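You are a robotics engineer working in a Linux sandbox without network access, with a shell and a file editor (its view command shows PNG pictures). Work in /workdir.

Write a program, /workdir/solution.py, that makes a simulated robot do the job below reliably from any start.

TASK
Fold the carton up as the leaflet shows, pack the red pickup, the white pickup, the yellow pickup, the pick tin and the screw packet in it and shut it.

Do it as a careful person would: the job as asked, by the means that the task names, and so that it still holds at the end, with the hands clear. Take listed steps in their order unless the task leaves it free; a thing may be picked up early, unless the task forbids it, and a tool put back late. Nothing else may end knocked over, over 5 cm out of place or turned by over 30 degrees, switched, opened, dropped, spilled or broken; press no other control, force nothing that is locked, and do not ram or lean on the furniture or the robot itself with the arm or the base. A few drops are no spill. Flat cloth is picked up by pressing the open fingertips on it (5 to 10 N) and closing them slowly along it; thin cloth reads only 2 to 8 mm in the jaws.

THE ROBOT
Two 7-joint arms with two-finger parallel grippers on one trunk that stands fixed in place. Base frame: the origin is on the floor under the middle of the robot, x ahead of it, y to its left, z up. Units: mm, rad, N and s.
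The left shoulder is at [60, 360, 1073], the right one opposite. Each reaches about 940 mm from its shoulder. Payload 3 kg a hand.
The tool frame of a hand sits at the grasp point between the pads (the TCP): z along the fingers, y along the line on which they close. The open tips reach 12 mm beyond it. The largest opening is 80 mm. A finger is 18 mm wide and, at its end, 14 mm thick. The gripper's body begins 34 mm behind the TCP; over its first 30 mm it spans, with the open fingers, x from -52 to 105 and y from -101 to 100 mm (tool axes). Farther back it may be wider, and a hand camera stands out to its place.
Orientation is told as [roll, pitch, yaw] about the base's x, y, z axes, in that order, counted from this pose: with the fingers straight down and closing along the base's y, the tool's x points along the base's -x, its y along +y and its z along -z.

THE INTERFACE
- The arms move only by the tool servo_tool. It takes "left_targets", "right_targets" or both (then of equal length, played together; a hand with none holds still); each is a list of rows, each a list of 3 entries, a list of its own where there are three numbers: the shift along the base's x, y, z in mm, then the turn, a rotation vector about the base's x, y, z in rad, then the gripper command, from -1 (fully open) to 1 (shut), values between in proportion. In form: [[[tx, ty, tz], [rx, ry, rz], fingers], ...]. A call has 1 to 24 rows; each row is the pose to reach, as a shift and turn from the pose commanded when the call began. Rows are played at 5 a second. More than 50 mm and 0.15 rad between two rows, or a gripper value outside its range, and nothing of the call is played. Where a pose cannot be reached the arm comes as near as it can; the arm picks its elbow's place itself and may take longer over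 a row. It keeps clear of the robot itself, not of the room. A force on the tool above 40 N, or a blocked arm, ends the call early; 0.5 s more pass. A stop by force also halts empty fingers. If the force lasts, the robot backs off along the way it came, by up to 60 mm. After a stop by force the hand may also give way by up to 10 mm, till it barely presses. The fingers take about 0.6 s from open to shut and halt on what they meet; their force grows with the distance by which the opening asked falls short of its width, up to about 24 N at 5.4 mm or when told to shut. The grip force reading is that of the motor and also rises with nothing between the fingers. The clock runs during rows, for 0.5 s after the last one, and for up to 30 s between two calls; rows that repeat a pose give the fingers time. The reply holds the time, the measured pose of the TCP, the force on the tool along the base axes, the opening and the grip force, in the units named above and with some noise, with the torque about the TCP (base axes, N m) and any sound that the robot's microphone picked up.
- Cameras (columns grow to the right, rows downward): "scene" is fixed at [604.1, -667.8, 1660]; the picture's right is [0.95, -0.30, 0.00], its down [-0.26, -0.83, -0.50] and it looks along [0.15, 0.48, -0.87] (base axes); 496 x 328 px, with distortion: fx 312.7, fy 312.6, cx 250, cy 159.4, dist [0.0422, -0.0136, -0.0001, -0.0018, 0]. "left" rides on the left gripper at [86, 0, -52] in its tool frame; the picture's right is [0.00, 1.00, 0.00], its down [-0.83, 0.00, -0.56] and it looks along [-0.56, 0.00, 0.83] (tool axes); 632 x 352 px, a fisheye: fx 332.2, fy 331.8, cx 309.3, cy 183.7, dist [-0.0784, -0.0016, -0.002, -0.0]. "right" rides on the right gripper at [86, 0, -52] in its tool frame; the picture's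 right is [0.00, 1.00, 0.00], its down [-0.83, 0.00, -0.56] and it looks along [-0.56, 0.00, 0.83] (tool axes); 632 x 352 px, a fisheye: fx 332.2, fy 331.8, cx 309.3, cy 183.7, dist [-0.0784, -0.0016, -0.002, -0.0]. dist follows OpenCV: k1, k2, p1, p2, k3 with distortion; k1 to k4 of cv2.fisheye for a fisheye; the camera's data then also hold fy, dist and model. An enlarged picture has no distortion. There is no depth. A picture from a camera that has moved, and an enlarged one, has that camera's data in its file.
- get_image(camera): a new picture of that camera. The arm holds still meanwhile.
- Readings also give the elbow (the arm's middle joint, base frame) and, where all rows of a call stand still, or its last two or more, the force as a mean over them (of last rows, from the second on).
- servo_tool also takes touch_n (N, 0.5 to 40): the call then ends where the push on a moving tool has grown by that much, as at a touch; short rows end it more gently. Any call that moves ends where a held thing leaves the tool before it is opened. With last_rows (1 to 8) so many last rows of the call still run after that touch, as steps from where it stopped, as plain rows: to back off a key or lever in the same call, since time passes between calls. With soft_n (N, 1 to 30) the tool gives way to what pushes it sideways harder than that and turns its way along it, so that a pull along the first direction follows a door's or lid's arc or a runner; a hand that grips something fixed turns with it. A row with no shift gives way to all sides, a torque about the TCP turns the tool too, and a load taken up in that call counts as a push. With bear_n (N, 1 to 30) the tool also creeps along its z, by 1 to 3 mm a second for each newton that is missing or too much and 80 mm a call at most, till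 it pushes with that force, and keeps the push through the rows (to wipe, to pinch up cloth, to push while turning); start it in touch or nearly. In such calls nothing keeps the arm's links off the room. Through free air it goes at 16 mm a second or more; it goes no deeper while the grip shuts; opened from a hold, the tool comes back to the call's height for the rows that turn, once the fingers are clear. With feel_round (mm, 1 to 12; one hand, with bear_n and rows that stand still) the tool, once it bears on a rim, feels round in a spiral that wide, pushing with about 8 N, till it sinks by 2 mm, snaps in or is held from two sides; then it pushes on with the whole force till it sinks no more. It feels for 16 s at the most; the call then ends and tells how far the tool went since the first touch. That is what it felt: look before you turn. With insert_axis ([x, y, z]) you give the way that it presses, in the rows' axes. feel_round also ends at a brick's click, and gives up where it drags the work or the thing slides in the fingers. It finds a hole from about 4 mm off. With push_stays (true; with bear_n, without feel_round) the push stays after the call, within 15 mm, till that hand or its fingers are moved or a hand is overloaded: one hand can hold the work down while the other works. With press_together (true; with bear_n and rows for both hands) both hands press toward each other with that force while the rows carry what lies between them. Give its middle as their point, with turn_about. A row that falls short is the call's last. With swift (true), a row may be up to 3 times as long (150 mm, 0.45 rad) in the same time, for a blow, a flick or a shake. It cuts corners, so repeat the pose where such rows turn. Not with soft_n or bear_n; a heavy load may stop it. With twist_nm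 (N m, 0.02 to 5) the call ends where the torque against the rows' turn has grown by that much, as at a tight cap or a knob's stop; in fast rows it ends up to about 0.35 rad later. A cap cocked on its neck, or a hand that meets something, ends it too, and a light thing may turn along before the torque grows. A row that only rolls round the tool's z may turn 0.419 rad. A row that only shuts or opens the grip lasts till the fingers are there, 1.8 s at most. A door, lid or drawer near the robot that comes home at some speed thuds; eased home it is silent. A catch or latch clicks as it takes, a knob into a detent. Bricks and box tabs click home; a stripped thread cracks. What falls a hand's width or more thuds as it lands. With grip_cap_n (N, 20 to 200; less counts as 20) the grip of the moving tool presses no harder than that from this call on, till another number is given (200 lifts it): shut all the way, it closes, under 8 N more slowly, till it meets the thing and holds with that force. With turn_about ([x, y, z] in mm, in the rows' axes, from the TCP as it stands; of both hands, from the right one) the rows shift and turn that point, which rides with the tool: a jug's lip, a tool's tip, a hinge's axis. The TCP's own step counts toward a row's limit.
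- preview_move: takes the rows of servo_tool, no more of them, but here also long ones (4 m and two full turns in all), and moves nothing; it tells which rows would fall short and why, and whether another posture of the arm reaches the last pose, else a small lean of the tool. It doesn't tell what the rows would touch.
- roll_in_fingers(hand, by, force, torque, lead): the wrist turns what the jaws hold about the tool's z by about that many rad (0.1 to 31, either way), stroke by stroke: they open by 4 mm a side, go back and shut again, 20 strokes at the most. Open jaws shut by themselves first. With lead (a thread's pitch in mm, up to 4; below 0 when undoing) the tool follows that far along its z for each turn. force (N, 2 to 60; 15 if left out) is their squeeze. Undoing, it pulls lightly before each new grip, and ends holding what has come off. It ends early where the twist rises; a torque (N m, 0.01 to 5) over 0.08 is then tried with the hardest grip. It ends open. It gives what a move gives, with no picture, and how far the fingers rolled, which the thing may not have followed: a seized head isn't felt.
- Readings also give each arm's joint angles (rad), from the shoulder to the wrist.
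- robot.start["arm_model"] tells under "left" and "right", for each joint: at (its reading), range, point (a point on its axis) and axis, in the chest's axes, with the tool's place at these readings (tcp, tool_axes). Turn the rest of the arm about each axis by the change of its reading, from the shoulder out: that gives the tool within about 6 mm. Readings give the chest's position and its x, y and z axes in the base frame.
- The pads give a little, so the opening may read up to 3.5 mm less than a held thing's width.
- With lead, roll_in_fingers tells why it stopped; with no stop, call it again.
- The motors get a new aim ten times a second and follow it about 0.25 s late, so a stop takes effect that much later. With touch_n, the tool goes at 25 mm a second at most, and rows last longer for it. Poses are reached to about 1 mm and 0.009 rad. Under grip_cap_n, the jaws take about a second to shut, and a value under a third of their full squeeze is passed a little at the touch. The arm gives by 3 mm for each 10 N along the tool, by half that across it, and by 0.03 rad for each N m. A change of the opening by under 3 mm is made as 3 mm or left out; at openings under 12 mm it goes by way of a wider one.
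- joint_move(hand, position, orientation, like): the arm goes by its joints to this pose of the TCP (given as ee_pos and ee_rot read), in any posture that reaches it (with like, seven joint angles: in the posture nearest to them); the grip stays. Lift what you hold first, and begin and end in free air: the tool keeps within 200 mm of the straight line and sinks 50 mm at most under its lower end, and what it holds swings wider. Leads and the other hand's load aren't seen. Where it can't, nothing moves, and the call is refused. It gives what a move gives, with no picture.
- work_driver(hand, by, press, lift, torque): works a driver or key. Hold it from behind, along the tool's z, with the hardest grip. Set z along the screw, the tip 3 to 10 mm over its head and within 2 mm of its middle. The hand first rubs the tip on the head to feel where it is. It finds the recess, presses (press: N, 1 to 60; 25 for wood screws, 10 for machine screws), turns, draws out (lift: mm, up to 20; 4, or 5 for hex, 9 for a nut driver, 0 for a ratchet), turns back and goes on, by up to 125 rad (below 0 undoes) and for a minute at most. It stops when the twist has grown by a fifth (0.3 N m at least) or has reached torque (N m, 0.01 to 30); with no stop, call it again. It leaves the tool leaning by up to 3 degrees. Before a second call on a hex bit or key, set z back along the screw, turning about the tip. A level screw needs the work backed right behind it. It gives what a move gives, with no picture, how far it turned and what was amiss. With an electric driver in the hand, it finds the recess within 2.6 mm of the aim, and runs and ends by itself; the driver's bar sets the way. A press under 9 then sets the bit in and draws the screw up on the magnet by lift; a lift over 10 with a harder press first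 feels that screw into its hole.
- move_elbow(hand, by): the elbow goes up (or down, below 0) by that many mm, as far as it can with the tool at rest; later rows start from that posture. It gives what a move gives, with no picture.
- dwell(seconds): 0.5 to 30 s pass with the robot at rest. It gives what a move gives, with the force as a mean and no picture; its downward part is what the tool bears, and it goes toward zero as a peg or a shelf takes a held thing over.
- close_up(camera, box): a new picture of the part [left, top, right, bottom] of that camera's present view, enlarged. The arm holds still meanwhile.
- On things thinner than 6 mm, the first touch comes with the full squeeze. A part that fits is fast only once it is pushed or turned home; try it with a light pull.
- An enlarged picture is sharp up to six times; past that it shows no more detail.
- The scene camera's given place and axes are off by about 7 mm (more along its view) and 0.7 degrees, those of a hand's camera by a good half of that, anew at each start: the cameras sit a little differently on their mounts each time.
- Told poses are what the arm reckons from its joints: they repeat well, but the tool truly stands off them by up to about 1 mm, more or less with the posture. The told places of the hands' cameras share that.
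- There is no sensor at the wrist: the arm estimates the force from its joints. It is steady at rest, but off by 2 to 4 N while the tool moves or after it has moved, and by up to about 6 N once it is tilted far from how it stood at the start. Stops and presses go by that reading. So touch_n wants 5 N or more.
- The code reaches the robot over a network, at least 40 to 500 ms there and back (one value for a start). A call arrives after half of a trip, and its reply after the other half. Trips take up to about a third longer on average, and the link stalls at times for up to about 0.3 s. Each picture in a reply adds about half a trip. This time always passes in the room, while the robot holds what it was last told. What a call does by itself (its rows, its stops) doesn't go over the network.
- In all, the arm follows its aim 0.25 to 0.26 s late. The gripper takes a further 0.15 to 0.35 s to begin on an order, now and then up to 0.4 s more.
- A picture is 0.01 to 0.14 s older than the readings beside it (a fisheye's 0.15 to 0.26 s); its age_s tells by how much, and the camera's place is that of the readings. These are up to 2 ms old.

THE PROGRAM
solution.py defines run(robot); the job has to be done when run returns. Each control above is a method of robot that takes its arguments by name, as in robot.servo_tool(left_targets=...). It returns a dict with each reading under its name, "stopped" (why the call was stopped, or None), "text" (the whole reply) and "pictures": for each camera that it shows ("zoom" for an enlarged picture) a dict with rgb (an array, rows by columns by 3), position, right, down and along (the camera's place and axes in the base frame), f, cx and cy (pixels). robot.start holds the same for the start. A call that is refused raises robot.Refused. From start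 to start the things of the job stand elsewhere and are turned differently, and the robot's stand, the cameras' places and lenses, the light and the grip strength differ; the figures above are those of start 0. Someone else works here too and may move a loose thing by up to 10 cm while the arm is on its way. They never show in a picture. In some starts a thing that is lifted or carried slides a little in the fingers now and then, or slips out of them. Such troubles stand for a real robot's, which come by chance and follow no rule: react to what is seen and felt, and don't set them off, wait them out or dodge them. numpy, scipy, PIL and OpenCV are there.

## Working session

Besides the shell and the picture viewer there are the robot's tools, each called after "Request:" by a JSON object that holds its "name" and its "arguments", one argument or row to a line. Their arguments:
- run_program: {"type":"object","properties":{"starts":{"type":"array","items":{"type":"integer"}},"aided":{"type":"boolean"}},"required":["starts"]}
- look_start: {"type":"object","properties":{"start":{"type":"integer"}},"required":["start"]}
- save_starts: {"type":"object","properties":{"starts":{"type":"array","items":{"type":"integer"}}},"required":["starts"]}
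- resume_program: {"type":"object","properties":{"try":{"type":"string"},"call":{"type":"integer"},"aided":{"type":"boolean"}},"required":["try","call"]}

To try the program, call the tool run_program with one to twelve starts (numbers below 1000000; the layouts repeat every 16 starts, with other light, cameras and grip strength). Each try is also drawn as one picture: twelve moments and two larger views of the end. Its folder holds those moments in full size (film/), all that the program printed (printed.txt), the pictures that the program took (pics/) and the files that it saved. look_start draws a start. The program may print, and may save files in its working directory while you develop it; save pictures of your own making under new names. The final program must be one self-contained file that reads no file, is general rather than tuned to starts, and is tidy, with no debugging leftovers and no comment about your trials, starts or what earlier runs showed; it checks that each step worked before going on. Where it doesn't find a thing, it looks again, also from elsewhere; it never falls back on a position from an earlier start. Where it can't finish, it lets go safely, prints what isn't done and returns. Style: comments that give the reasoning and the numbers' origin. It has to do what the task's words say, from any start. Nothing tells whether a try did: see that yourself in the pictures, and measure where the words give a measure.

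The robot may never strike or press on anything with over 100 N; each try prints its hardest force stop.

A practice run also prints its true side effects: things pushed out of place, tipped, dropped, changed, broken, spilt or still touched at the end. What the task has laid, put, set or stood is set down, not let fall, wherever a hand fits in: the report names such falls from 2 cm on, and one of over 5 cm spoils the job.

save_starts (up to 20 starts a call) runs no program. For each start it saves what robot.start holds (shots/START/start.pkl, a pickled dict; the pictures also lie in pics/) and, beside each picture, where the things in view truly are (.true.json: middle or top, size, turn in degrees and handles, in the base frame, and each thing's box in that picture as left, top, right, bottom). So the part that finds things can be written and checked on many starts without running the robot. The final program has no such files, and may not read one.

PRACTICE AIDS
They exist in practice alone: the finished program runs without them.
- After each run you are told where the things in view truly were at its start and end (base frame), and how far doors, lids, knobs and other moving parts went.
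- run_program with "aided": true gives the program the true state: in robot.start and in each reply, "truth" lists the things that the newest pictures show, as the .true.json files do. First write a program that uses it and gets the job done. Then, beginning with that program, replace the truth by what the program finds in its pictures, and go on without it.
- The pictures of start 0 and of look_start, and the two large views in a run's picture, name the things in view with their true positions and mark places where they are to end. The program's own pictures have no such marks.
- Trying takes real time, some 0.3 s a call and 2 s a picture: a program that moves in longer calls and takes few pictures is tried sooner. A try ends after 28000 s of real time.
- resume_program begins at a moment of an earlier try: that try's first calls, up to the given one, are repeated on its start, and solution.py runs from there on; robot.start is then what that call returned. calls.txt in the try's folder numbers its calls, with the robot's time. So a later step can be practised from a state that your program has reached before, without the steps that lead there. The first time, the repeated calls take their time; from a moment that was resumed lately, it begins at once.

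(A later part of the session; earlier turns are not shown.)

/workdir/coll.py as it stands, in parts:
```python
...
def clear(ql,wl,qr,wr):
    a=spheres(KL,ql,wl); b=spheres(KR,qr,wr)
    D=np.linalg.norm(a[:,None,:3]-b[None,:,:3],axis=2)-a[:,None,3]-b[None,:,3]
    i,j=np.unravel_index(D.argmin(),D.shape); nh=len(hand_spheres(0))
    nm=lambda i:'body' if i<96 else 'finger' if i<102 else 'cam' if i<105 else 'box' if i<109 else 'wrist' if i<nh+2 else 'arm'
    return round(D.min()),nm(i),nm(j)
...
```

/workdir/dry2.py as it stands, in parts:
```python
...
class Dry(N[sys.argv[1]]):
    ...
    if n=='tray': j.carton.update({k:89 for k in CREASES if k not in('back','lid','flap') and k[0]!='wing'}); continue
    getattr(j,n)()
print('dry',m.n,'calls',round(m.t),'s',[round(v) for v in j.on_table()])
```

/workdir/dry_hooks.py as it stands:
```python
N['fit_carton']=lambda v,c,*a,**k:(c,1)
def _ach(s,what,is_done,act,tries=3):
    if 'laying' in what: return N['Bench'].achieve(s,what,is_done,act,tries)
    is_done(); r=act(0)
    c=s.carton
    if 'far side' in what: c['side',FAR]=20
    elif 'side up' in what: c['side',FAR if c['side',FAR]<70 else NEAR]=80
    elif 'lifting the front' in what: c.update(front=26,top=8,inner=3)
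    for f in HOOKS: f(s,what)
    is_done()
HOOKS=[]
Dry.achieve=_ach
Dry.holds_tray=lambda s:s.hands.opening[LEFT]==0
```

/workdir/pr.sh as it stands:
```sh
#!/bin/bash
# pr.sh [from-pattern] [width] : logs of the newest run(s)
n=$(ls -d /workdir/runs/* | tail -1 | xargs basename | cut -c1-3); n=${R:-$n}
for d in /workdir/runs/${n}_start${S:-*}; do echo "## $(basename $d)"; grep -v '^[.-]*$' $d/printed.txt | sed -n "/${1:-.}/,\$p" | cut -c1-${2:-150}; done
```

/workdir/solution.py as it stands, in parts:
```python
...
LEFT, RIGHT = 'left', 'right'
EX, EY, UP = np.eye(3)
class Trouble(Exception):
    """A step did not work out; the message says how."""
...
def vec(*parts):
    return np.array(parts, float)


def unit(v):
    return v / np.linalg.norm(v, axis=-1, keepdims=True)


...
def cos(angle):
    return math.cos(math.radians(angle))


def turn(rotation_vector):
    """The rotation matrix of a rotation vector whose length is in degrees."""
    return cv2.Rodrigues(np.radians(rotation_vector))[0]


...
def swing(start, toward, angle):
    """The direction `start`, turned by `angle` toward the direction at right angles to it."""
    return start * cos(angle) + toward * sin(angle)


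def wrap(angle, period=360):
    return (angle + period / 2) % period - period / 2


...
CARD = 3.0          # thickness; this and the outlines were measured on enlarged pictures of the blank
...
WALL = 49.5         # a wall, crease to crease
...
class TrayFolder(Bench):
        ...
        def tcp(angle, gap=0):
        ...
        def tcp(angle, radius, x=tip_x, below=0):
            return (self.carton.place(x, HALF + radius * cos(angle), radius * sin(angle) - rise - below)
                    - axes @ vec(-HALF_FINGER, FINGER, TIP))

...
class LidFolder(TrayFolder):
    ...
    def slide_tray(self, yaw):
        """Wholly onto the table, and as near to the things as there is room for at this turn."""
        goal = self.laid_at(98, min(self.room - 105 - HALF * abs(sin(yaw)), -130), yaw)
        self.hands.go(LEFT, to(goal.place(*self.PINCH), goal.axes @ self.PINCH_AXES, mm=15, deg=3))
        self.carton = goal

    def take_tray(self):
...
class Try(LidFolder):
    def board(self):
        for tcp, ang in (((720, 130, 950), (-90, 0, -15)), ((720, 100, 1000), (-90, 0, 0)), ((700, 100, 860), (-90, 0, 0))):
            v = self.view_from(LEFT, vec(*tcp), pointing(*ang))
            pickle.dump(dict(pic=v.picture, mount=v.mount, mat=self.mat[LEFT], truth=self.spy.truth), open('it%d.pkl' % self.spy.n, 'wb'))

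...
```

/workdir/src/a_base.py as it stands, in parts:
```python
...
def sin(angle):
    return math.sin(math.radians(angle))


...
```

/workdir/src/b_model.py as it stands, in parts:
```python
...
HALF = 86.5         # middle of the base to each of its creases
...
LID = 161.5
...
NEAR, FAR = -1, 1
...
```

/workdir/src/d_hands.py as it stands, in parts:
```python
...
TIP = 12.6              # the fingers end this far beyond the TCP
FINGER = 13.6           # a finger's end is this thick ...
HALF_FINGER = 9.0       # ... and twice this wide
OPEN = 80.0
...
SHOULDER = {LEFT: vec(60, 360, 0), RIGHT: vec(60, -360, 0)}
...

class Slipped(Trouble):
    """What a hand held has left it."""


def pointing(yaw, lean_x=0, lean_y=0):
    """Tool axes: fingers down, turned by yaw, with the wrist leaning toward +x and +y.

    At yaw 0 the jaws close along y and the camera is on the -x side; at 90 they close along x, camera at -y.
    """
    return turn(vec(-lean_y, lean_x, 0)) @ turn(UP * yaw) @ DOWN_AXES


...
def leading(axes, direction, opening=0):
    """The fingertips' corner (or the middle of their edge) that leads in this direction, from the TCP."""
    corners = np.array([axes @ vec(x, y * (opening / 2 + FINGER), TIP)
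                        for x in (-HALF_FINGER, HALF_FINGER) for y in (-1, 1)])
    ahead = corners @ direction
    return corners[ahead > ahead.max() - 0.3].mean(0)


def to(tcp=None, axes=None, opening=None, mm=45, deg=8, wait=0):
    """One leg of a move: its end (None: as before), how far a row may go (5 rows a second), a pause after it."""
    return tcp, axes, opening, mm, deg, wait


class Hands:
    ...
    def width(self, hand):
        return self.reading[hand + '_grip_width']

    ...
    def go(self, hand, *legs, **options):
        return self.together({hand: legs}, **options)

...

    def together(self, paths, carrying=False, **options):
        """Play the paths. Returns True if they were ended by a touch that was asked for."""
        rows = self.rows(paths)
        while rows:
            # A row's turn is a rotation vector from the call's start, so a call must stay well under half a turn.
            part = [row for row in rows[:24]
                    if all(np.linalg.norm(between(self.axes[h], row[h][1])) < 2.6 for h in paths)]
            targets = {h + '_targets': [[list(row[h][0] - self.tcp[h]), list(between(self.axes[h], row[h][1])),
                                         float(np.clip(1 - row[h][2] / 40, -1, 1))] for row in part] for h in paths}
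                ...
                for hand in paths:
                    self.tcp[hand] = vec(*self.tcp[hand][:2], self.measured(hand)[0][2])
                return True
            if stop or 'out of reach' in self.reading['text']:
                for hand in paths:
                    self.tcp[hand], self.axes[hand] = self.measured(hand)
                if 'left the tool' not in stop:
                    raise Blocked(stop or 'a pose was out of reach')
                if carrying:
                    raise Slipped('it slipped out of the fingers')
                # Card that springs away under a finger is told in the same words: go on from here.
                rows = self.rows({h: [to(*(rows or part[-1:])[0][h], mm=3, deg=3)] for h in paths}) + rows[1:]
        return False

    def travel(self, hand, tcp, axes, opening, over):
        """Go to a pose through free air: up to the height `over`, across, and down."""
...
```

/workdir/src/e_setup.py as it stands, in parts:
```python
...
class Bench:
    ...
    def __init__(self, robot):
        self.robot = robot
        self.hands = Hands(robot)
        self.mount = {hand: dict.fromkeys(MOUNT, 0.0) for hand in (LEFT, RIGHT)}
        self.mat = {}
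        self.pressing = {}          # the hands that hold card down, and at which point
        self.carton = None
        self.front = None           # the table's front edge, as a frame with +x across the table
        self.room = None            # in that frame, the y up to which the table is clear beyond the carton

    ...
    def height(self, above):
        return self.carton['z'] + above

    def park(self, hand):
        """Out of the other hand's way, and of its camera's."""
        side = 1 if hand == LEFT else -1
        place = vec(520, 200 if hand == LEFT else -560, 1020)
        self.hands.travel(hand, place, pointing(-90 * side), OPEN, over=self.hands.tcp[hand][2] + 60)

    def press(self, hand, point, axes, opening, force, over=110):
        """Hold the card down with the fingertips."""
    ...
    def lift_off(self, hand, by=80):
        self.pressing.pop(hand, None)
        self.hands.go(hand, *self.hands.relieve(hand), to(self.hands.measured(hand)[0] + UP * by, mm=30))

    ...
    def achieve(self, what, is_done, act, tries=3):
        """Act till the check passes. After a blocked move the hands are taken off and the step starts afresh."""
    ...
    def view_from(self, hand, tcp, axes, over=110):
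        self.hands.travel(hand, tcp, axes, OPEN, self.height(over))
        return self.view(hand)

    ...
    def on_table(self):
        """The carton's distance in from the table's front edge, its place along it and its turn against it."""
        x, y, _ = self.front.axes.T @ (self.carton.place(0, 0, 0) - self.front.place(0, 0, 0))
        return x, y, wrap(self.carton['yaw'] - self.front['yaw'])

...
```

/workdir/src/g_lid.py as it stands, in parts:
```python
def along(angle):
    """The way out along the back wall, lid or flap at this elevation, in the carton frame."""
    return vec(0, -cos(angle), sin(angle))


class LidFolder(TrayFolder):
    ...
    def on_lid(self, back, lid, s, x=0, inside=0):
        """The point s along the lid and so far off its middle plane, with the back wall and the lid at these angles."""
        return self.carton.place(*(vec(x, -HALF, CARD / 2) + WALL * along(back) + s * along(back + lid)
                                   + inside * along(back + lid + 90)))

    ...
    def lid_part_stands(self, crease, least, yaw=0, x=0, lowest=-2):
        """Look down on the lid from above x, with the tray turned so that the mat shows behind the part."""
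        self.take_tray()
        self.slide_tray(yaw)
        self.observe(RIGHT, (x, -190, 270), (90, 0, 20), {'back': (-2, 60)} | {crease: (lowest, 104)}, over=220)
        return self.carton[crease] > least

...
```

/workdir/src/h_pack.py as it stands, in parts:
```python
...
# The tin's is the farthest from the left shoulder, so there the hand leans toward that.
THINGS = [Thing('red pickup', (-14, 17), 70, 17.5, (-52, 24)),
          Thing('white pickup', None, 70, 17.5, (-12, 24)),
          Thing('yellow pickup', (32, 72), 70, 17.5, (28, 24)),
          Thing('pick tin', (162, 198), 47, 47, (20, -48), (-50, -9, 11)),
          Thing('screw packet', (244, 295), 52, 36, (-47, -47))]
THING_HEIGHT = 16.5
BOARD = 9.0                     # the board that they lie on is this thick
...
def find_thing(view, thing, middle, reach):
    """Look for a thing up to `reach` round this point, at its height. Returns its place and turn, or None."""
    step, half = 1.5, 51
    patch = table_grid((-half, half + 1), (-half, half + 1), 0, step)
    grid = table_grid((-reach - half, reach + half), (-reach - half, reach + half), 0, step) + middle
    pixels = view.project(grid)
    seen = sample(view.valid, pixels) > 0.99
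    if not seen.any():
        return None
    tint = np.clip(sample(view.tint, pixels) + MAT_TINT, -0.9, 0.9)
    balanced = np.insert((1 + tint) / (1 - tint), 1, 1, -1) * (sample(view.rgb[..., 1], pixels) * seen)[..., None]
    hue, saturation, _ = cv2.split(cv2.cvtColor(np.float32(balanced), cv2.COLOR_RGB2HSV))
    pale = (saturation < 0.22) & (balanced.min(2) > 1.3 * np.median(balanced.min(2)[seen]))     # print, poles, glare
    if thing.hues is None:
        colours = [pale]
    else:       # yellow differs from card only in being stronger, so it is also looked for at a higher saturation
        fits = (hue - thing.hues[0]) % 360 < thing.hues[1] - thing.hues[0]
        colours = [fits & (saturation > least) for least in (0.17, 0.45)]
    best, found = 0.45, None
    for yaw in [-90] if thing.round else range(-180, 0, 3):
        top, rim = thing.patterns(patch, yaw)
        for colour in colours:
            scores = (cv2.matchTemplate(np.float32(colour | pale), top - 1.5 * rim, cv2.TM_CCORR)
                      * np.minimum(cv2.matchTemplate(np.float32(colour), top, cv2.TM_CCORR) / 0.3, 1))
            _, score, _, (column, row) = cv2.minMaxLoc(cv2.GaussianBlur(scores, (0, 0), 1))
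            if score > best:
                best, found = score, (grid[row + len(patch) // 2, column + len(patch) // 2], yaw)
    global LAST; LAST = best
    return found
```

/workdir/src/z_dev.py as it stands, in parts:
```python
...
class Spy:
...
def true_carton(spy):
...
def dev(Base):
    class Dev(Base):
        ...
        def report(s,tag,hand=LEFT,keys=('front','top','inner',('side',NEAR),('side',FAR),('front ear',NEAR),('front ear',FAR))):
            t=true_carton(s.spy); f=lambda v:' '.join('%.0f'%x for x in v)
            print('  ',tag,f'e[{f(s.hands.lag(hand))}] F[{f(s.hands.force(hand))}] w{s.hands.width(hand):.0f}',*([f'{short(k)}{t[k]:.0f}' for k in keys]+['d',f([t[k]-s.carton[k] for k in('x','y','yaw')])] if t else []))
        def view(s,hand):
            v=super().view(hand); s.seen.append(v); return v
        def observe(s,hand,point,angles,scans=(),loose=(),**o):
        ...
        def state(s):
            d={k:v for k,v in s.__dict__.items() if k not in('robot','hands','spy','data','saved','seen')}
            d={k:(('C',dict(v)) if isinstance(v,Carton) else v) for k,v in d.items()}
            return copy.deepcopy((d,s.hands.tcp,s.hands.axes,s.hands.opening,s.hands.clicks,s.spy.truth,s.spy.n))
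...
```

```bash
cd /workdir; python - <<'E'
def sub(f,a,b):
    s=open(f).read(); assert s.count(a)==1,(f,a,s.count(a)); open(f,'w').write(s.replace(a,b))
h='src/h_pack.py'
sub(h,"best, found = 0.45, None","best, found = 0.6, None")
d='src/d_hands.py'
sub(d,'''class Slipped(Trouble):
    """What a hand held has left it."""


''','')
sub(d,"paths, carrying=False, **options","paths, **options")
sub(d,'''                if carrying:
                    raise Slipped('it slipped out of the fingers')
                # Card that springs away under a finger is told in the same words: go on from here.
''','''                # Card that springs away under a finger is told in the same words as a slip, so go on from here;
                # whoever holds something checks the opening afterward.
''')
e='src/e_setup.py'
sub(e,"        self.hands.travel(hand, tcp, axes, OPEN, self.height(over))\n        return self.view(hand)","        self.hands.travel(hand, tcp, axes, 0 if hand in self.loaded else OPEN, self.height(over))\n        return self.view(hand)")
sub(e,"        self.carton = None\n","        self.loaded = set()         # the hands that carry a thing\n        self.carton = None\n")
E
cat >> src/h_pack.py <<'E'


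def reach_of(place):
    return np.linalg.norm((place - SHOULDER[LEFT])[:2])


class Packer(LidFolder):
    """Step 9 of the leaflet, with the left hand."""

    UPRIGHT_REACH = 792     # the arm's model gives 800 with the fingers straight down, and 886 at a lean of 40
    GRIP_AT = 4.5           # the fingertips stay this far over a thing's foot, so that the palm clears the walls

    def __init__(self, robot):
        super().__init__(robot)
        self.seen_at = {}       # thing -> its place and turn

    def look_for(self, things):
        """Look over the table from above, part by part, till these things are found."""
        for thing in things:
            self.seen_at.pop(thing, None)
        for x, y in ((190, 170), (190, 20), (130, -130), (190, 320), (300, 170), (80, 120)):
            view = self.view_from(LEFT, self.front.place(x, y, 230), self.front.axes @ pointing(-90, 0, -15))
            for thing in things:
                found = thing not in self.seen_at and find_thing(view, thing, self.front.place(x, y - 40, 20), 230)
                if found:
                    self.seen_at[thing] = found
            if all(thing in self.seen_at for thing in things):
                return

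    def sight(self, thing):
        """Look at a thing from right above. It may have been moved since it was last seen, or have been dropped."""
        for _ in range(4):
            if thing not in self.seen_at:
                self.look_for([thing])
            if thing not in self.seen_at:
                break
            place, yaw = self.seen_at.pop(thing)
            beyond = max(reach_of(place) - self.UPRIGHT_REACH, 0)
            over = place - unit((place - SHOULDER[LEFT]) * (1, 1, 0)) * beyond + UP * 80
            found = find_thing(self.view_from(LEFT, over, pointing(yaw), over=90), thing, place, 90)
            if found:
                self.seen_at[thing] = found
                if np.linalg.norm(found[0] - place) < 25 and abs(wrap(found[1] - yaw, 180)) < 30:
                    return found
        raise Trouble('it was not found')

    def lies_packed(self, thing):
        """In the tray, and clear of where the wings (|x| over 75) and the flap (y over 72) come down?"""
        place, yaw = self.sight(thing)
        middle = (place - self.carton.place(0, 0, 0)) @ self.carton.axes
        extent = abs(turn(UP * (yaw - self.carton['yaw']) * (not thing.round))) @ vec(thing.length, thing.width, 0) / 2
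        self.note(thing, middle)
        return abs(middle[0]) + extent[0] < 76 and -88 < middle[1] - extent[1] and middle[1] + extent[1] < 70

    def pull_nearer(self, thing, attempt):
        """Hook two leaning fingers behind a thing that is too far off to grip, and slide it nearer."""
        place, yaw = self.seen_at[thing]
        x, y, _ = place - SHOULDER[LEFT]
        heading = bearing = math.degrees(math.atan2(y, x))
        if thing.round:         # cradled between the fingers, which then needn't reach right round it
            behind, opening = 10, thing.width - 5
        else:
            quarters = round((bearing - yaw) / 90)
            heading = yaw + 90 * quarters
            behind, opening = (thing.width / 2, 20) if quarters % 2 else (thing.length / 2, 0)
        way = swing(EX, EY, heading)
        axes = pointing(heading - 180, *(way[:2] * -40))
        # Catching just its top 6 mm saves reach; every other time go deeper, in case it lies beside the board.
        depth = 13 if attempt % 2 else 6
        start = (vec(*place[:2], self.height(BOARD + THING_HEIGHT - depth)) + way * (behind + depth * 0.85 + 5)
                 - leading(axes, -UP, opening))
        pull = (reach_of(place) - self.UPRIGHT_REACH + 12) / cos(heading - bearing)
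        self.hands.travel(LEFT, start + UP * 14 - way * 6, axes, opening, self.height(70))
        self.hands.go(LEFT, to(start + UP * 9, mm=4), to(start, mm=2), to(start - way * 10, mm=3),
                      to(start - way * (pull + 5), mm=6), to(start - way * pull + UP * 3, mm=3),
                      to(start - way * pull + UP * 50, mm=15))
        self.seen_at[thing] = place - way * pull, yaw

    def feel_down(self, slow_from):
        """Lower the left hand till it touches, gently from that height of its tips on. Returns their height."""
        (x, y, _), tips = self.hands.tcp[LEFT], leading(self.hands.axes[LEFT], -UP)[2]
        legs = [to(vec(x, y, self.height(z) - tips), mm=mm) for z, mm in ((slow_from, 5), (-6, 2))
                if self.height(z) - tips < self.hands.tcp[LEFT][2]]
        self.hands.go(LEFT, *legs, touch_n=7)
        return self.hands.tcp[LEFT][2] + tips - self.height(0)

    def holds(self, thing):
        return thing.width - 5 < self.hands.width(LEFT) < thing.width + 5

    def set_down(self, thing):
        self.feel_down(CARD + self.GRIP_AT + 12)
        self.report('down', LEFT, ())
        self.loaded.clear()
        self.hands.go(LEFT, to(opening=self.hands.width(LEFT) + 9, wait=0.8),
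                      to(self.hands.tcp[LEFT] + UP * 20, mm=8), to(self.hands.tcp[LEFT] + UP * 70, mm=25))

    def carry_in(self, thing):
        place, yaw = self.seen_at[thing]
        axes = turn(UP * (yaw - thing.angles[0])) @ pointing(*thing.angles)
        self.hands.travel(LEFT, vec(*place[:2], self.height(BOARD + THING_HEIGHT + TIP + 8)), axes, thing.width + 20,
                          self.height(90))
        foot = self.feel_down(BOARD + 8)
        self.report(f'foot {foot:.1f}', LEFT, ())
        if foot > BOARD + 5 + THING_HEIGHT / 3:
            raise Trouble('a finger came down on something')
        taken = self.hands.tcp[LEFT] + UP * self.GRIP_AT
        self.hands.go(LEFT, to(taken, mm=3), to(opening=0, wait=1))
        if not self.holds(thing):
            raise Trouble('it is not in the fingers')
        self.loaded.add(LEFT)
        self.hands.go(LEFT, to(taken + UP * 26, mm=8))
        try:
            # It stays low as long as it can, so that it wouldn't fall far. The tray is looked at once more on the way.
            walls = WALL + CARD + 9 + self.GRIP_AT + TIP
            if reach_of(place) and self.on_table_y(place) > self.on_table()[1] + 150:
                self.hands.go(LEFT, to(self.carton.place(0, 150, taken[2] + 26 - self.height(0)), self.axes(-90), mm=25))
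            self.observe(LEFT, (0, 150, walls), (-90, 0, 0), over=walls)
            self.hands.go(LEFT, to(self.carton.place(*thing.slot, walls), self.axes(*thing.angles), mm=25))
        except Trouble:
            self.hands.travel(LEFT, taken + UP * 26, axes, 0, self.height(walls))
            self.set_down(thing)
            raise
        if not self.holds(thing):
            self.loaded.clear()
            del self.seen_at[thing]
            raise Trouble('it slipped out of the fingers')
        self.set_down(thing)
        self.seen_at[thing] = self.carton.place(*thing.slot, 20), wrap(self.carton['yaw'], 180) - 90

    def on_table_y(self, place):
        return (place - self.front.place(0, 0, 0)) @ self.front.axes[:, 1]

    def note(self, thing, middle):
        pass

    def fetch(self, thing, attempt):
        if reach_of(self.seen_at[thing][0]) > self.UPRIGHT_REACH + 5:
            self.pull_nearer(thing, attempt)
        else:
            self.carry_in(thing)

    def pack(self):
        self.take_tray()
        self.slide_tray(0)
        self.park(RIGHT)
        self.hands.go(LEFT, to(opening=30, wait=0.6), to(self.hands.tcp[LEFT] + UP * 60, mm=15))
        self.observe(LEFT, *self.LOOKS[LEFT], {'back': (0, 60)})
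        self.look_for(THINGS)
        # The nearest first: that clears the way for those that have to be pulled.
        for thing in sorted(THINGS, key=lambda t: reach_of(self.seen_at[t][0]) if t in self.seen_at else np.inf):
            self.achieve(f'packing the {thing.name}', lambda: self.lies_packed(thing),
                         lambda attempt: self.fetch(thing, attempt), tries=7)
E
cat > src/x_try.py <<'E'


class Try(Packer):
    pass
E
python - <<'E'
def sub(f,a,b):
    s=open(f).read(); assert s.count(a)==1,(f,a,s.count(a)); open(f,'w').write(s.replace(a,b))
z='/workdir/src/z_dev.py'
sub(z,"        def view(s,hand):","""        def note(s,thing,middle):
            t=s.spy.truth.get(thing.name); p,yaw=s.seen_at[thing]
            pickle.dump(dict(pic=s.seen[-1].picture,mount=dict(s.mount[LEFT]),mat=s.mat[LEFT],truth=s.spy.truth,thing=thing.name),open('it%d.pkl'%s.spy.n,'wb'))
            print(f'  thing{s.spy.n} {thing.name} {p[0]:.0f} {p[1]:.0f} {yaw:.0f} r{reach_of(p):.0f} q{LAST:.2f} in {middle[0]:.0f} {middle[1]:.0f}',*(['err %.1f %.1f %.0f z%.0f tilt%.0f'%(p[0]-t['centre'][0],p[1]-t['centre'][1],0 if thing.round else wrap(yaw-t['yaw'],180),t['centre'][2],t['tilt'])] if t else []))
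        def let_go(s):
            print('   RETRY',sys.exc_info()[1]); super().let_go()
        def view(s,hand):""")
sub(z,"if k not in('robot','hands','spy','data','saved','seen')}","if k not in('robot','hands','spy','data','saved','seen','seen_at')}")
E
./mk Try "pack end"; python -c "import ast;ast.parse(open('/workdir/solution.py').read())"
```

```text
(no output)
```

Request:
{"name": "resume_program", "arguments": {
  "try": "076_start10",
  "call": 318,
  "aided": true
}}

```text
start 10: the program ran to its end; ended at 954 s after 106 calls; force stops 0; side effects: none; picture: runs/077_start10/film.png
truly, at the start (base frame, mm): carton middle [724.0, -227.0, 741.0], turned 170.0 degrees; red pickup middle [694.0, 89.0, 758.0], turned 105.0 degrees; carton inside top [724.0, -229.0, 743.0], turned 170.0 degrees; white pickup middle [749.0, 108.0, 758.0], turned 96.0 degrees; yellow pickup middle [805.0, 126.0, 758.0], turned 103.0 degrees; pick tin middle [886.0, 95.0, 757.0], turned 111.0 degrees; screw packet middle [871.0, 173.0, 757.0], turned 95.0 degrees; grey t-shirt middle [715.0, 356.0, 781.0], its own corners (two of the hem, then the upper outer ends) [[579.0, 400.0, 742.0], [715.0, 374.0, 741.0], [629.0, 279.0, 743.0], [645.0, 434.0, 741.0]], the middle of its top edge [854.0, 347.0, 749.0], 13% lying open; carton right side middle [615.0, -207.0, 741.0], turned to 0.0 degrees (shut 90.0, open 0.0); carton right front ear middle [635.0, -97.0, 741.0], turned to -0.0 degrees (shut 90.0, open 0.0); carton right back ear middle [595.0, -316.0, 741.0], turned to 0.0 degrees (shut 90.0, open 0.0); carton front wall middle [744.0, -118.0, 741.0], turned to -0.0 degrees (shut 90.0, open 0.0); carton wall top middle [749.0, -91.0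, 741.0], turned to -0.0 degrees (shut 90.0, open 0.0); packing board middle [795.0, 118.0, 744.0], turned 101.0 degrees; carton back wall middle [704.0, -337.0, 741.0], turned to -0.0 degrees (shut 90.0, open 0.0); carton inner wall middle [754.0, -64.0, 741.0], turned to 0.0 degrees (shut 90.0, open 0.0)
truly, at the end (base frame, mm): carton middle [619.0, -131.0, 741.0], turned 180.0 degrees; red pickup middle [570.0, -106.0, 752.0], turned 89.0 degrees; carton inside top [619.0, -133.0, 743.0], turned 180.0 degrees; white pickup middle [609.0, -102.0, 752.0], turned 89.0 degrees; yellow pickup middle [649.0, -107.0, 752.0], turned 89.0 degrees; pick tin middle [639.0, -178.0, 751.0], turned 148.0 degrees; screw packet middle [578.0, -177.0, 751.0], turned 92.0 degrees; carton left back ear middle [677.0, -213.0, 765.0], turned to 94.0 degrees (shut 90.0, open 0.0); carton back wall middle [618.0, -238.0, 756.0], turned to 35.0 degrees (shut 90.0, open 0.0); carton left side middle [705.0, -132.0, 766.0], turned to 91.1 degrees (shut 90.0, open 0.0); carton right back ear middle [559.0, -211.0, 766.0], turned to 95.5 degrees (shut 90.0, open 0.0); carton right side middle [532.0, -131.0, 766.0], turned to 89.0 degrees (shut 90.0, open 0.0); carton wall top middle [620.0, -48.0, 791.0], turned to 87.1 degrees (shut 90.0, open 0.0); carton inner wall middle [620.0, -51.0, 767.0], turned to 92.1 degrees (shut 90.0, open 0.0); carton lid middle [618.0, -325.0, 815.0], turned to -0.8 degrees (shut 90.0, open 0.0); carton front wall middle [620.0, -44.0, 766.0], turned to 89.4 degrees (shut 90.0, open 0.0)
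truly, parts that move: carton right side turns from 90 (shut) to 0 (open) degrees: 0 at the start, 0 to 142.5 on the way, 89 at the end; carton right front ear turns from 90 (shut) to 0 (open) degrees: -0 at the start, -11.2 to 117.3 on the way, 89.6 at the end; carton right back ear turns from 90 (shut) to 0 (open) degrees: 0 at the start, -11.4 to 164.8 on the way, 95.5 at the end; carton front wall turns from 90 (shut) to 0 (open) degrees: -0 at the start, -4.4 to 93.9 on the way, 89.4 at the end; carton wall top turns from 90 (shut) to 0 (open) degrees: -0 at the start, -0.5 to 98.6 on the way, 87.1 at the end; carton back wall turns from 90 (shut) to 0 (open) degrees: -0 at the start, -1.9 to 35.7 on the way, 35 at the end; carton inner wall turns from 90 (shut) to 0 (open) degrees: 0 at the start, 0 to 107.7 on the way, 92.1 at the end; carton left side turns from 90 (shut) to 0 (open) degrees: 0 at the start, -0.1 to 143.8 on the way, 91.1 at the end
 thing424 pick tin 640 -174 -90 r788 q0.88 in 21 -45 err 1.4 4.4 0 z751 tilt0
== end call 424 t954
--------------------------------------------------------------------------------------------------------------------------------------------------------------------------------------------------------------------------------------------------------------------------------------------------------------------------------------------------------------------------------------------------------------------------------------------------------------------------------------------------------------------------------------------------------------------------------------------------------------------------------------------------------------------------------------------------------------------------------------------------------------------------------------------------------------------------------------------------------------------------------------------------------------------------------------------------------------------------------------------------------------------------------------------------------------------------------------------------------------------------------------------------------------------------------------------------------------------------------------------------------------------------------------------------------------------------------------------------------------------------------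----------------------------------------------------------------------------------------------------------------------------------------------------------------------------------------------------------------------------------------------------------------------------------------------------------------------------------------------------------------------------------------------------------------------------------------------------------------------------------------------------------------------------------------------------------------------------------------------------------------------------------------------------------------------------------------------------------------------------------------------------------------------------------------------------------------------------------------------------------------------------------------------------------------------------------------------------------------------------------------------------------------------------------------------------------------------------------------------------------------
```

```bash
cd /workdir; ./pr.sh . 150; grep -o "size.: \[[^]]*\]" /dev/null; cat runs/077_start10/calls.txt | tail -3 | cut -c1-200
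```

```text
## 077_start10
restored 076_start10 end
== pack call 318 t745
  see324 l q0.62 629 -129 -0.7 err 0.3 2.4 -0.7 BA26/24
  thing330 red pickup 694 91 -75 r689 q0.89 in 62 220 err 0.1 2.1 0 z758 tilt0
   foot 7.7 e[0 -0 0] F[0 -0 2] w38 d -0 -2 1
  see338 l q0.66 630 -128 -0.6 err 0.8 3.4 -0.6
   down e[0 -1 0] F[0 0 1] w17 d -2 -2 1
  thing344 red pickup 581 -100 -90 r695 q0.88 in -49 27 err 0.0 4.9 0 z752 tilt0
  thing347 white pickup 751 106 -84 r736 q0.86 in 119 235 err 2.1 -1.9 0 z758 tilt0
   foot 7.6 e[0 -0 0] F[0 0 2] w38 d -5 -2 2
  see355 l q0.65 625 -127 0.1 err 0.3 3.0 -0.9
   down e[0 -1 0] F[0 2 1] w18 d -0 -3 1
  thing361 white pickup 613 -99 -90 r719 q0.86 in -12 28 err 1.3 2.5 0 z752 tilt0
  thing364 yellow pickup 805 129 -78 r780 q0.90 in 180 255 err 0.1 2.6 -1 z758 tilt0
   foot 7.7 e[-0 -1 0] F[0 1 2] w38 d -0 -3 1
  see372 l q0.69 625 -127 0.0 err 0.4 3.2 -1.0
   down e[-0 -1 0] F[0 1 2] w18 d -0 -3 1
  thing378 yellow pickup 653 -100 -90 r751 q0.87 in 28 27 err 0.3 5.2 0 z752 tilt0
  thing381 screw packet 873 177 -90 r833 q0.88 in 247 303 err 1.6 3.6 -5 z757 tilt0
  thing387 screw packet 827 174 -90 r790 q0.86 in 202 300 err 0.2 2.6 -4 z757 tilt0
   foot 7.7 e[-0 -0 0] F[-0 2 1] w56 d -0 -3 1
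  see395 l q0.80 625 -127 -0.1 err 0.2 3.3 -1.1
   down e[0 0 0] F[0 1 1] w36 d -1 -4 0
  thing401 screw packet 578 -172 -90 r743 q0.82 in -47 -46 err 0.1 4.9 -2 z751 tilt0
  thing404 pick tin 886 97 -90 r867 q0.85 in 261 224 err 0.1 2.1 0 z757 tilt0
  thing410 pick tin 809 123 -90 r786 q0.91 in 184 250 err 1.3 2.5 0 z757 tilt0
   foot 7.8 e[1 0 0] F[0 -0 2] w66 d -6 -4 0
  see418 l q0.49 620 -128 -1.1 err 0.8 2.7 -1.1
   down e[0 -1 0] F[-0 0 1] w45 d -1 -3 1
  thing424 pick tin 640 -174 -90 r788 q0.88 in 21 -45 err 1.4 4.4 0 z751 tilt0
== end call 424 t954
422 952.9 s servo_tool
423 954.0 s servo_tool
424 954.3 s get_image
```

View /workdir/runs/077_start10/film.png

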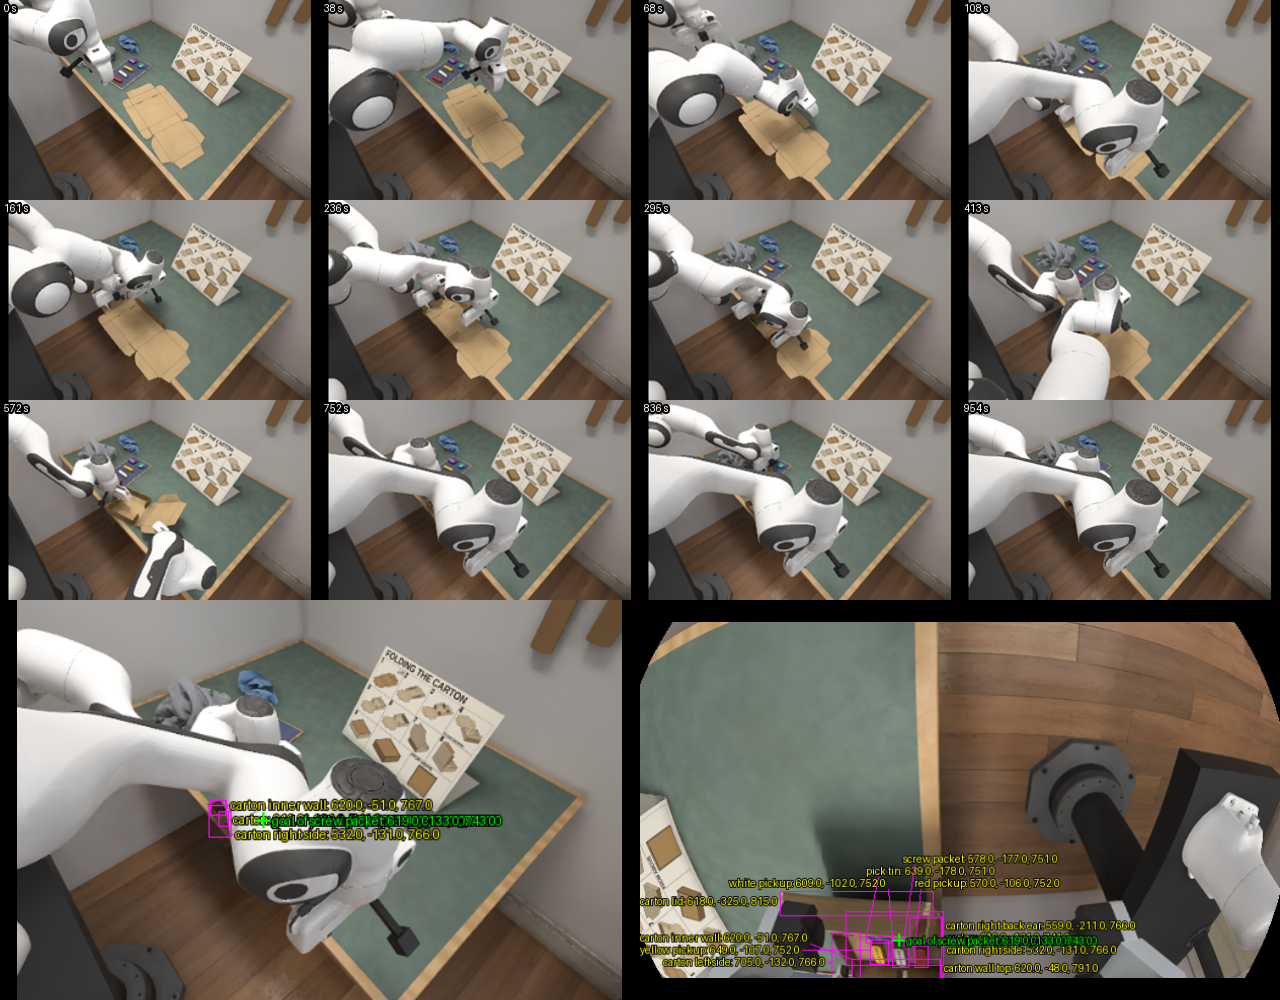

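```bash
cd /workdir; python - <<'E'
def sub(f,a,b):
    s=open(f).read(); assert s.count(a)==1,(f,a,s.count(a)); open(f,'w').write(s.replace(a,b))
h='src/h_pack.py'
sub(h,"(-52, 24)","(-45, 22)"); sub(h,"(-12, 24)","(-5, 22)"); sub(h,"(28, 24)","(35, 22)"); sub(h,"(20, -48)","(25, -50)"); sub(h,"(-47, -47)","(-40, -49)")
sub(h,"if reach_of(place) and self.on_table_y(place) > self.on_table()[1] + 150:","if self.in_tray(place)[1] > 150:")
sub(h,"""    def on_table_y(self, place):
        return (place - self.front.place(0, 0, 0)) @ self.front.axes[:, 1]

""","")
sub(h,"        middle = (place - self.carton.place(0, 0, 0)) @ self.carton.axes\n","        middle = self.in_tray(place)\n")
sub(h,"    def lies_packed(","""    def in_tray(self, place):
        return (place - self.carton.place(0, 0, 0)) @ self.carton.axes

    def lies_packed(""")
E
cat > src/i_shut.py <<'E'


class Closer(Packer):
    """The last steps of the leaflet: the lid comes over, its wings go inside the sides and its flap inside the front.

    `gape` is how far the lid still stands off level.
    """

    FORK = 76           # the right hand's opening; it never changes in touch with the lid, which would walk the box

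    def against_lid(self, back, lid, s, x, yaw, lean):
        """The right hand with the tip of one finger on the lid's outer face."""
        axes, inside = self.axes(yaw, 0, lean), self.carton.axes @ along(back + lid + 90)
        corners = np.array([axes @ vec(i, self.FORK / 2 + j, TIP) for i in (-HALF_FINGER, HALF_FINGER)
                            for j in (0, FINGER)])
        touching = corners.mean(0) + inside * ((corners @ inside).max() - corners.mean(0) @ inside)
        return self.on_lid(back, lid, s, x, -CARD / 2) - touching, axes, self.FORK

    def astride(self, gape, gap=1, z=38):
        """The right hand with one finger behind the back wall at this height, as a stop, and one on the lid."""
        drop = CARD / 2 - (CARD / 2 + gap) * sin(gape) + (WALL + CARD / 2 - z) * cos(gape)
        axes = self.axes(0, 0, -gape - math.degrees(math.asin(drop / self.FORK)))
        return self.carton.place(0, -HALF - CARD / 2 - gap, z) - axes @ vec(0, -self.FORK / 2, TIP), axes, self.FORK

    def against_flap(self, gape, flap, r, push):
        """The left hand with its fingertips on the flap's outer face, r from its crease."""
        axes, way = self.axes(-90, 0, 20), 180 - gape + flap
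        tip = self.on_lid(88, 92 - gape, LID) + self.carton.axes @ (r * along(way) - CARD / 2 * along(way + 90) - EY * push)
        return tip - axes @ vec(-HALF_FINGER, 0, TIP), axes, OPEN

    def bring_lid_over(self):
        """The left hand bears on the front wall's outer edge, so that the box neither slides nor tips."""
        K = ('back', 'lid', 'flap', ('wing', NEAR), ('wing', FAR))
        self.press(LEFT, (0, 98.5, 47), self.axes(-90, 0, 28), OPEN, 10)
        self.report('steady', LEFT, K)
        back, lid = self.carton['back'], self.carton['lid']
        tcp, axes, _ = self.against_lid(back - 4, lid, 142, -45, 90, -48)
        self.hands.travel(RIGHT, tcp - axes[:, 2] * 50, axes, self.FORK, self.height(200))
        rise = [k for k in ((42, 5), (52, 8), (65, 10), (78, 14)) if sum(k) > back + lid] + [(88, 22)]
        self.hands.go(RIGHT, to(tcp, mm=15), *[to(*self.against_lid(*k, 142, -45, 90, -48), mm=12) for k in rise])
        self.report('raised', RIGHT, K)
        self.hands.go(RIGHT, *[to(*self.against_lid(88, 22 + 4 * t, 142, -45 * (1 - t), 90 * (1 - t), -48), mm=12)
                               for t in np.linspace(0, 1, 7)])
        self.report('turned', RIGHT, K)
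        self.hands.go(RIGHT, *[to(*self.against_lid(89, 26 + 14 * t, 142 - 72 * t, 0, 0, -48 - 3 * t), mm=8)
                               for t in np.linspace(0, 1, 5)])
        self.report('slid', RIGHT, K)
        self.hands.go(RIGHT, to(*self.astride(47, 6, 42), mm=4, deg=2.3))
        self.report('47', RIGHT, K)
        self.lift_off(LEFT, 8)
        self.hands.go(LEFT, to(self.carton.place(0, 150, 90), self.axes(-90, 0, 20)))
        for k in ((40, 5, 41), (32, 4, 40), (26, 2, 39), (22, 1, 38)):
            self.hands.go(RIGHT, to(*self.astride(*k), mm=3, deg=2.3))
            self.report(k[0], RIGHT, K)
        self.carton.update(back=88, lid=70)

    def tuck_flap(self):
        K = ('back', 'lid', 'flap', ('wing', NEAR), ('wing', FAR))
        self.peek('before')
        self.hands.go(LEFT, to(*self.against_flap(22, 56, 32, -20), mm=20), to(*self.against_flap(22, 56, 32, 0), mm=5))
        for flap, push in ((72, 2), (88, 4), (103, 6)):
            self.hands.go(LEFT, to(*self.against_flap(22, flap, 32, push), mm=3))
            self.report(flap, LEFT, K)
        for gape, flap, r in ((17, 101, 33), (13, 98, 24), (10, 92, 17)):
            self.hands.together({RIGHT: [to(*self.astride(gape - 1.5), mm=2, deg=1.7)],
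                                 LEFT: [to(*self.against_flap(gape, flap, r, 6), mm=2)]})
            self.report(gape, RIGHT, K); self.report(gape, LEFT, ())
        tcp = self.hands.tcp[LEFT]
        self.hands.go(LEFT, to(tcp + self.carton.axes @ vec(0, 25, 4), mm=3), to(tcp + self.carton.axes @ vec(0, 75, 24)))
        self.report('left off', RIGHT, K)
        self.peek('tucked')

    def press_home(self):
        K = ('back', 'lid', 'flap', ('wing', NEAR), ('wing', FAR))
        for gape, gap in ((4, 1), (-1, 2), (-4, 3), (-7, 3)):
            self.hands.go(RIGHT, to(*self.astride(gape, gap), mm=2, deg=1.7))
            self.report(gape, RIGHT, K)
        tcp = self.hands.tcp[RIGHT]
        self.hands.go(RIGHT, to(tcp + self.carton.axes @ vec(0, -5, 10), mm=2),
                      to(tcp + self.carton.axes @ vec(0, -15, 70), mm=10))
        self.report('off', RIGHT, K)
        self.carton.update(back=88, lid=92, flap=90)
        self.peek('home')

    def peek(self, tag):
        pass

    def ready_to_shut(self):
        self.lid_part_stands('back', 22)
        self.hands.go(LEFT, to(opening=30, wait=0.6), to(self.hands.tcp[LEFT] + UP * 50, mm=15))

    def shut(self):
        self.ready_to_shut()
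        self.bring_lid_over()
        self.tuck_flap()
        self.press_home()
E
cat > src/x_try.py <<'E'


class Try(Closer):
    def peek(self, tag):
        v = self.view(LEFT); t = true_carton(self.spy)
        pickle.dump(dict(pic=v.picture, mount=v.mount, mat=self.mat[LEFT], prior=dict(self.carton), true=t and dict(t)), open(f'peek_{tag}.pkl', 'wb'))
        self.report('peek ' + tag, RIGHT, ('back', 'lid', 'flap', ('wing', NEAR), ('wing', FAR)))
    def last(self):
        self.park(RIGHT)
        for i,(p,a) in enumerate((((0,150,150),(-90,0,5)),((0,150,70),(-90,0,20)),((-110,40,90),(0,-15,0)))):
            self.view_from(LEFT, self.carton.place(*p), self.axes(*a)); self.peek('last%d'%i)
E
cat >> dry_hooks.py <<'E'
Dry.peek=lambda s,t:0
E
cat > /tmp/h.py <<'E'
E
python - <<'E'
s=open('/workdir/dry2.py').read()
s=s.replace("    getattr(j,n)()","    if n=='lid': j.carton.update({'back':36,'flap':56}); continue\n    getattr(j,n)()")
open('/workdir/dry2.py','w').write(s)
E
./dr Try "tray lid shut last" "629 -177 0 -72" "629 -130 0 70" | cut -c1-200; ./mk Try "pack shut last end"
```

```text
dry 39 calls 88 s [98, -177, 0]
dry 39 calls 88 s [98, -130, 0]
```

Request:
{"name": "resume_program", "arguments": {
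  "try": "076_start10",
  "call": 318,
  "aided": true
}}

```text
start 10: the program ran to its end; ended at 984 s after 120 calls; force stops 0; side effects: px box front is still touched; px box roll is still touched; picture: runs/078_start10/film.png
truly, at the start (base frame, mm): carton middle [724.0, -227.0, 741.0], turned 170.0 degrees; red pickup middle [694.0, 89.0, 758.0], turned 105.0 degrees; carton inside top [724.0, -229.0, 743.0], turned 170.0 degrees; white pickup middle [749.0, 108.0, 758.0], turned 96.0 degrees; yellow pickup middle [805.0, 126.0, 758.0], turned 103.0 degrees; pick tin middle [886.0, 95.0, 757.0], turned 111.0 degrees; screw packet middle [871.0, 173.0, 757.0], turned 95.0 degrees; grey t-shirt middle [715.0, 356.0, 781.0], its own corners (two of the hem, then the upper outer ends) [[579.0, 400.0, 742.0], [715.0, 374.0, 741.0], [629.0, 279.0, 743.0], [645.0, 434.0, 741.0]], the middle of its top edge [854.0, 347.0, 749.0], 13% lying open; carton right side middle [615.0, -207.0, 741.0], turned to 0.0 degrees (shut 90.0, open 0.0); carton right front ear middle [635.0, -97.0, 741.0], turned to -0.0 degrees (shut 90.0, open 0.0); carton right back ear middle [595.0, -316.0, 741.0], turned to 0.0 degrees (shut 90.0, open 0.0); carton front wall middle [744.0, -118.0, 741.0], turned to -0.0 degrees (shut 90.0, open 0.0); carton wall top middle [749.0, -91.0, 741.0], turned to -0.0 degrees (shut 90.0, open 0.0); packing board middle [795.0, 118.0, 744.0], turned 101.0 degrees; carton back wall middle [704.0, -337.0, 741.0], turned to -0.0 degrees (shut 90.0, open 0.0); carton inner wall middle [754.0, -64.0, 741.0], turned to 0.0 degrees (shut 90.0, open 0.0)
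truly, at the end (base frame, mm): carton middle [629.0, -132.0, 741.0], turned 180.0 degrees; red pickup middle [587.0, -109.0, 752.0], turned 89.0 degrees; carton inside top [629.0, -134.0, 743.0], turned 180.0 degrees; white pickup middle [624.0, -107.0, 752.0], turned 89.0 degrees; yellow pickup middle [664.0, -109.0, 752.0], turned 89.0 degrees; pick tin middle [654.0, -181.0, 751.0], turned 147.0 degrees; screw packet middle [588.0, -179.0, 751.0], turned 89.0 degrees; carton wall top middle [629.0, -48.0, 791.0], turned to 86.4 degrees (shut 90.0, open 0.0); carton front wall middle [629.0, -45.0, 766.0], turned to 89.4 degrees (shut 90.0, open 0.0); carton inner wall middle [629.0, -52.0, 767.0], turned to 92.7 degrees (shut 90.0, open 0.0); carton right side middle [542.0, -131.0, 766.0], turned to 90.4 degrees (shut 90.0, open 0.0); carton left side middle [715.0, -133.0, 766.0], turned to 91.0 degrees (shut 90.0, open 0.0); carton lid flap middle [627.0, -393.0, 882.0], turned to 55.8 degrees (shut 90.0, open 0.0); carton right back ear middle [569.0, -212.0, 766.0], turned to 95.4 degrees (shut 90.0, open 0.0); carton left lid wing middle [706.0, -319.0, 833.0], turned to 98.3 degrees (shut 90.0, open 0.0); carton lid middle [627.0, -326.0, 816.0], turned to -1.0 degrees (shut 90.0, open 0.0)
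truly, parts that move: carton right side turns from 90 (shut) to 0 (open) degrees: 0 at the start, 0 to 91.1 on the way, 90.4 at the end; carton right front ear turns from 90 (shut) to 0 (open) degrees: -0 at the start, -0 to 89.6 on the way, 89.6 at the end; carton right back ear turns from 90 (shut) to 0 (open) degrees: 0 at the start, 0 to 95.5 on the way, 95.4 at the end; carton front wall turns from 90 (shut) to 0 (open) degrees: -0 at the start, -0 to 89.9 on the way, 89.4 at the end; carton wall top turns from 90 (shut) to 0 (open) degrees: -0 at the start, -0 to 88 on the way, 86.4 at the end; carton back wall turns from 90 (shut) to 0 (open) degrees: -0 at the start, -0 to 35.6 on the way, 35.3 at the end; carton inner wall turns from 90 (shut) to 0 (open) degrees: 0 at the start, 0 to 93.2 on the way, 92.7 at the end; carton left side turns from 90 (shut) to 0 (open) degrees: 91.1 at the start, 91 to 91.1 on the way, 91 at the end
r q0.74 628 -129 -0.2 err -0.8 3.4 -0.2 BA33/35
TROUBLE the holding hand found nothing to press on
-------------------------------------------------------------------------------------------------------------------------------------------------------------------------------------------------------------------------------------------------------------------------------------------------------------------------------------------------------------------------------------------------------------------------------------------------------------------------------------------------------------------------------------------------------------------------------------------------------------------------------------------------------------------------------------------------------------------------------------------------------------------------------------------------------------------------------------------------------------------------------------------------------------------------------------------------------------------------------------------------------------------------------------------------------------------------------------------------------------------------------------------------------------------------------------------------------------------------------------------------------------------------------------------------------------------------------------------------------------------------------------------------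-----------------------------------------------------------------------------------------------------------------------------------------------------------------------------------------------------------------------------------------------------------------------------------------------------------------------------------------------------------------------------------------------------------------------------------------------------------------------------------------------------------------------------------------------------------------------------------------------------------------------------------------------------------------------------------------------------------------------------------------------------------------------------------------------------------------------------------------------------------------------------------------------------------------------------------------------------------------------------------------------------------------------------------------------------------------------------------------------
```

```bash
cd /workdir; ./pr.sh . 150 | grep -v "thing\|foot"
```

```text
## 078_start10
restored 077_start10 pack
== pack call 318 t745
  see324 l q0.64 629 -130 -0.5 err 0.3 1.4 -0.5 BA28/24
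  see338 l q0.71 630 -128 -0.7 err 0.5 2.5 -0.7
   down e[0 -1 0] F[0 1 2] w17 d -1 -3 1
  see355 l q0.70 630 -129 -0.6 err 0.7 2.4 -0.6
   down e[0 -1 0] F[0 0 2] w18 d -1 -2 1
  see372 l q0.74 630 -128 -0.6 err 0.6 2.9 -0.6
   down e[1 -1 0] F[-0 1 1] w18 d -1 -3 1
  see395 l q0.61 630 -128 -0.6 err 0.6 2.8 -0.6
   down e[-0 -1 0] F[0 1 3] w35 d -1 -4 1
  see418 l q0.53 627 -129 -1.5 err 0.7 2.9 -0.5
   down e[0 -1 0] F[-0 -0 2] w45 d -1 -3 0
== shut call 424 t956
  see428 l q0.70 626 -131 -1.4 err 0.4 1.4 -0.4 BA26/35
  see435 r q0.74 628 -129 -0.2 err -0.8 3.4 -0.2 BA33/35
```

```bash
cd /workdir; python - <<'E'
def sub(f,a,b):
    s=open(f).read(); assert s.count(a)==1,(f,a,s.count(a)); open(f,'w').write(s.replace(a,b))
h='src/i_shut.py'
sub(h,"""        self.press(LEFT, (0, 98.5, 47), self.axes(-90, 0, 28), OPEN, 10)
""","""        axes = self.axes(-90, 0, 28)
        tcp = self.carton.place(0, HALF, WALL + CARD) - axes[:, 2] * TIP
        self.hands.travel(LEFT, tcp + UP * 12, axes, OPEN, self.height(110))
        if not self.hands.go(LEFT, to(tcp - UP * 12, mm=1.5), touch_n=6):
            raise Trouble('the front wall was not felt')
        self.hands.go(LEFT, to(self.hands.tcp[LEFT] - UP * 5, mm=2))
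""")
sub(h,"""    def shut(self):
        self.ready_to_shut()
""","""    def shut(self):
""")
E
./mk Try "ready_to_shut shut last end"
```

```text
(no output)
```

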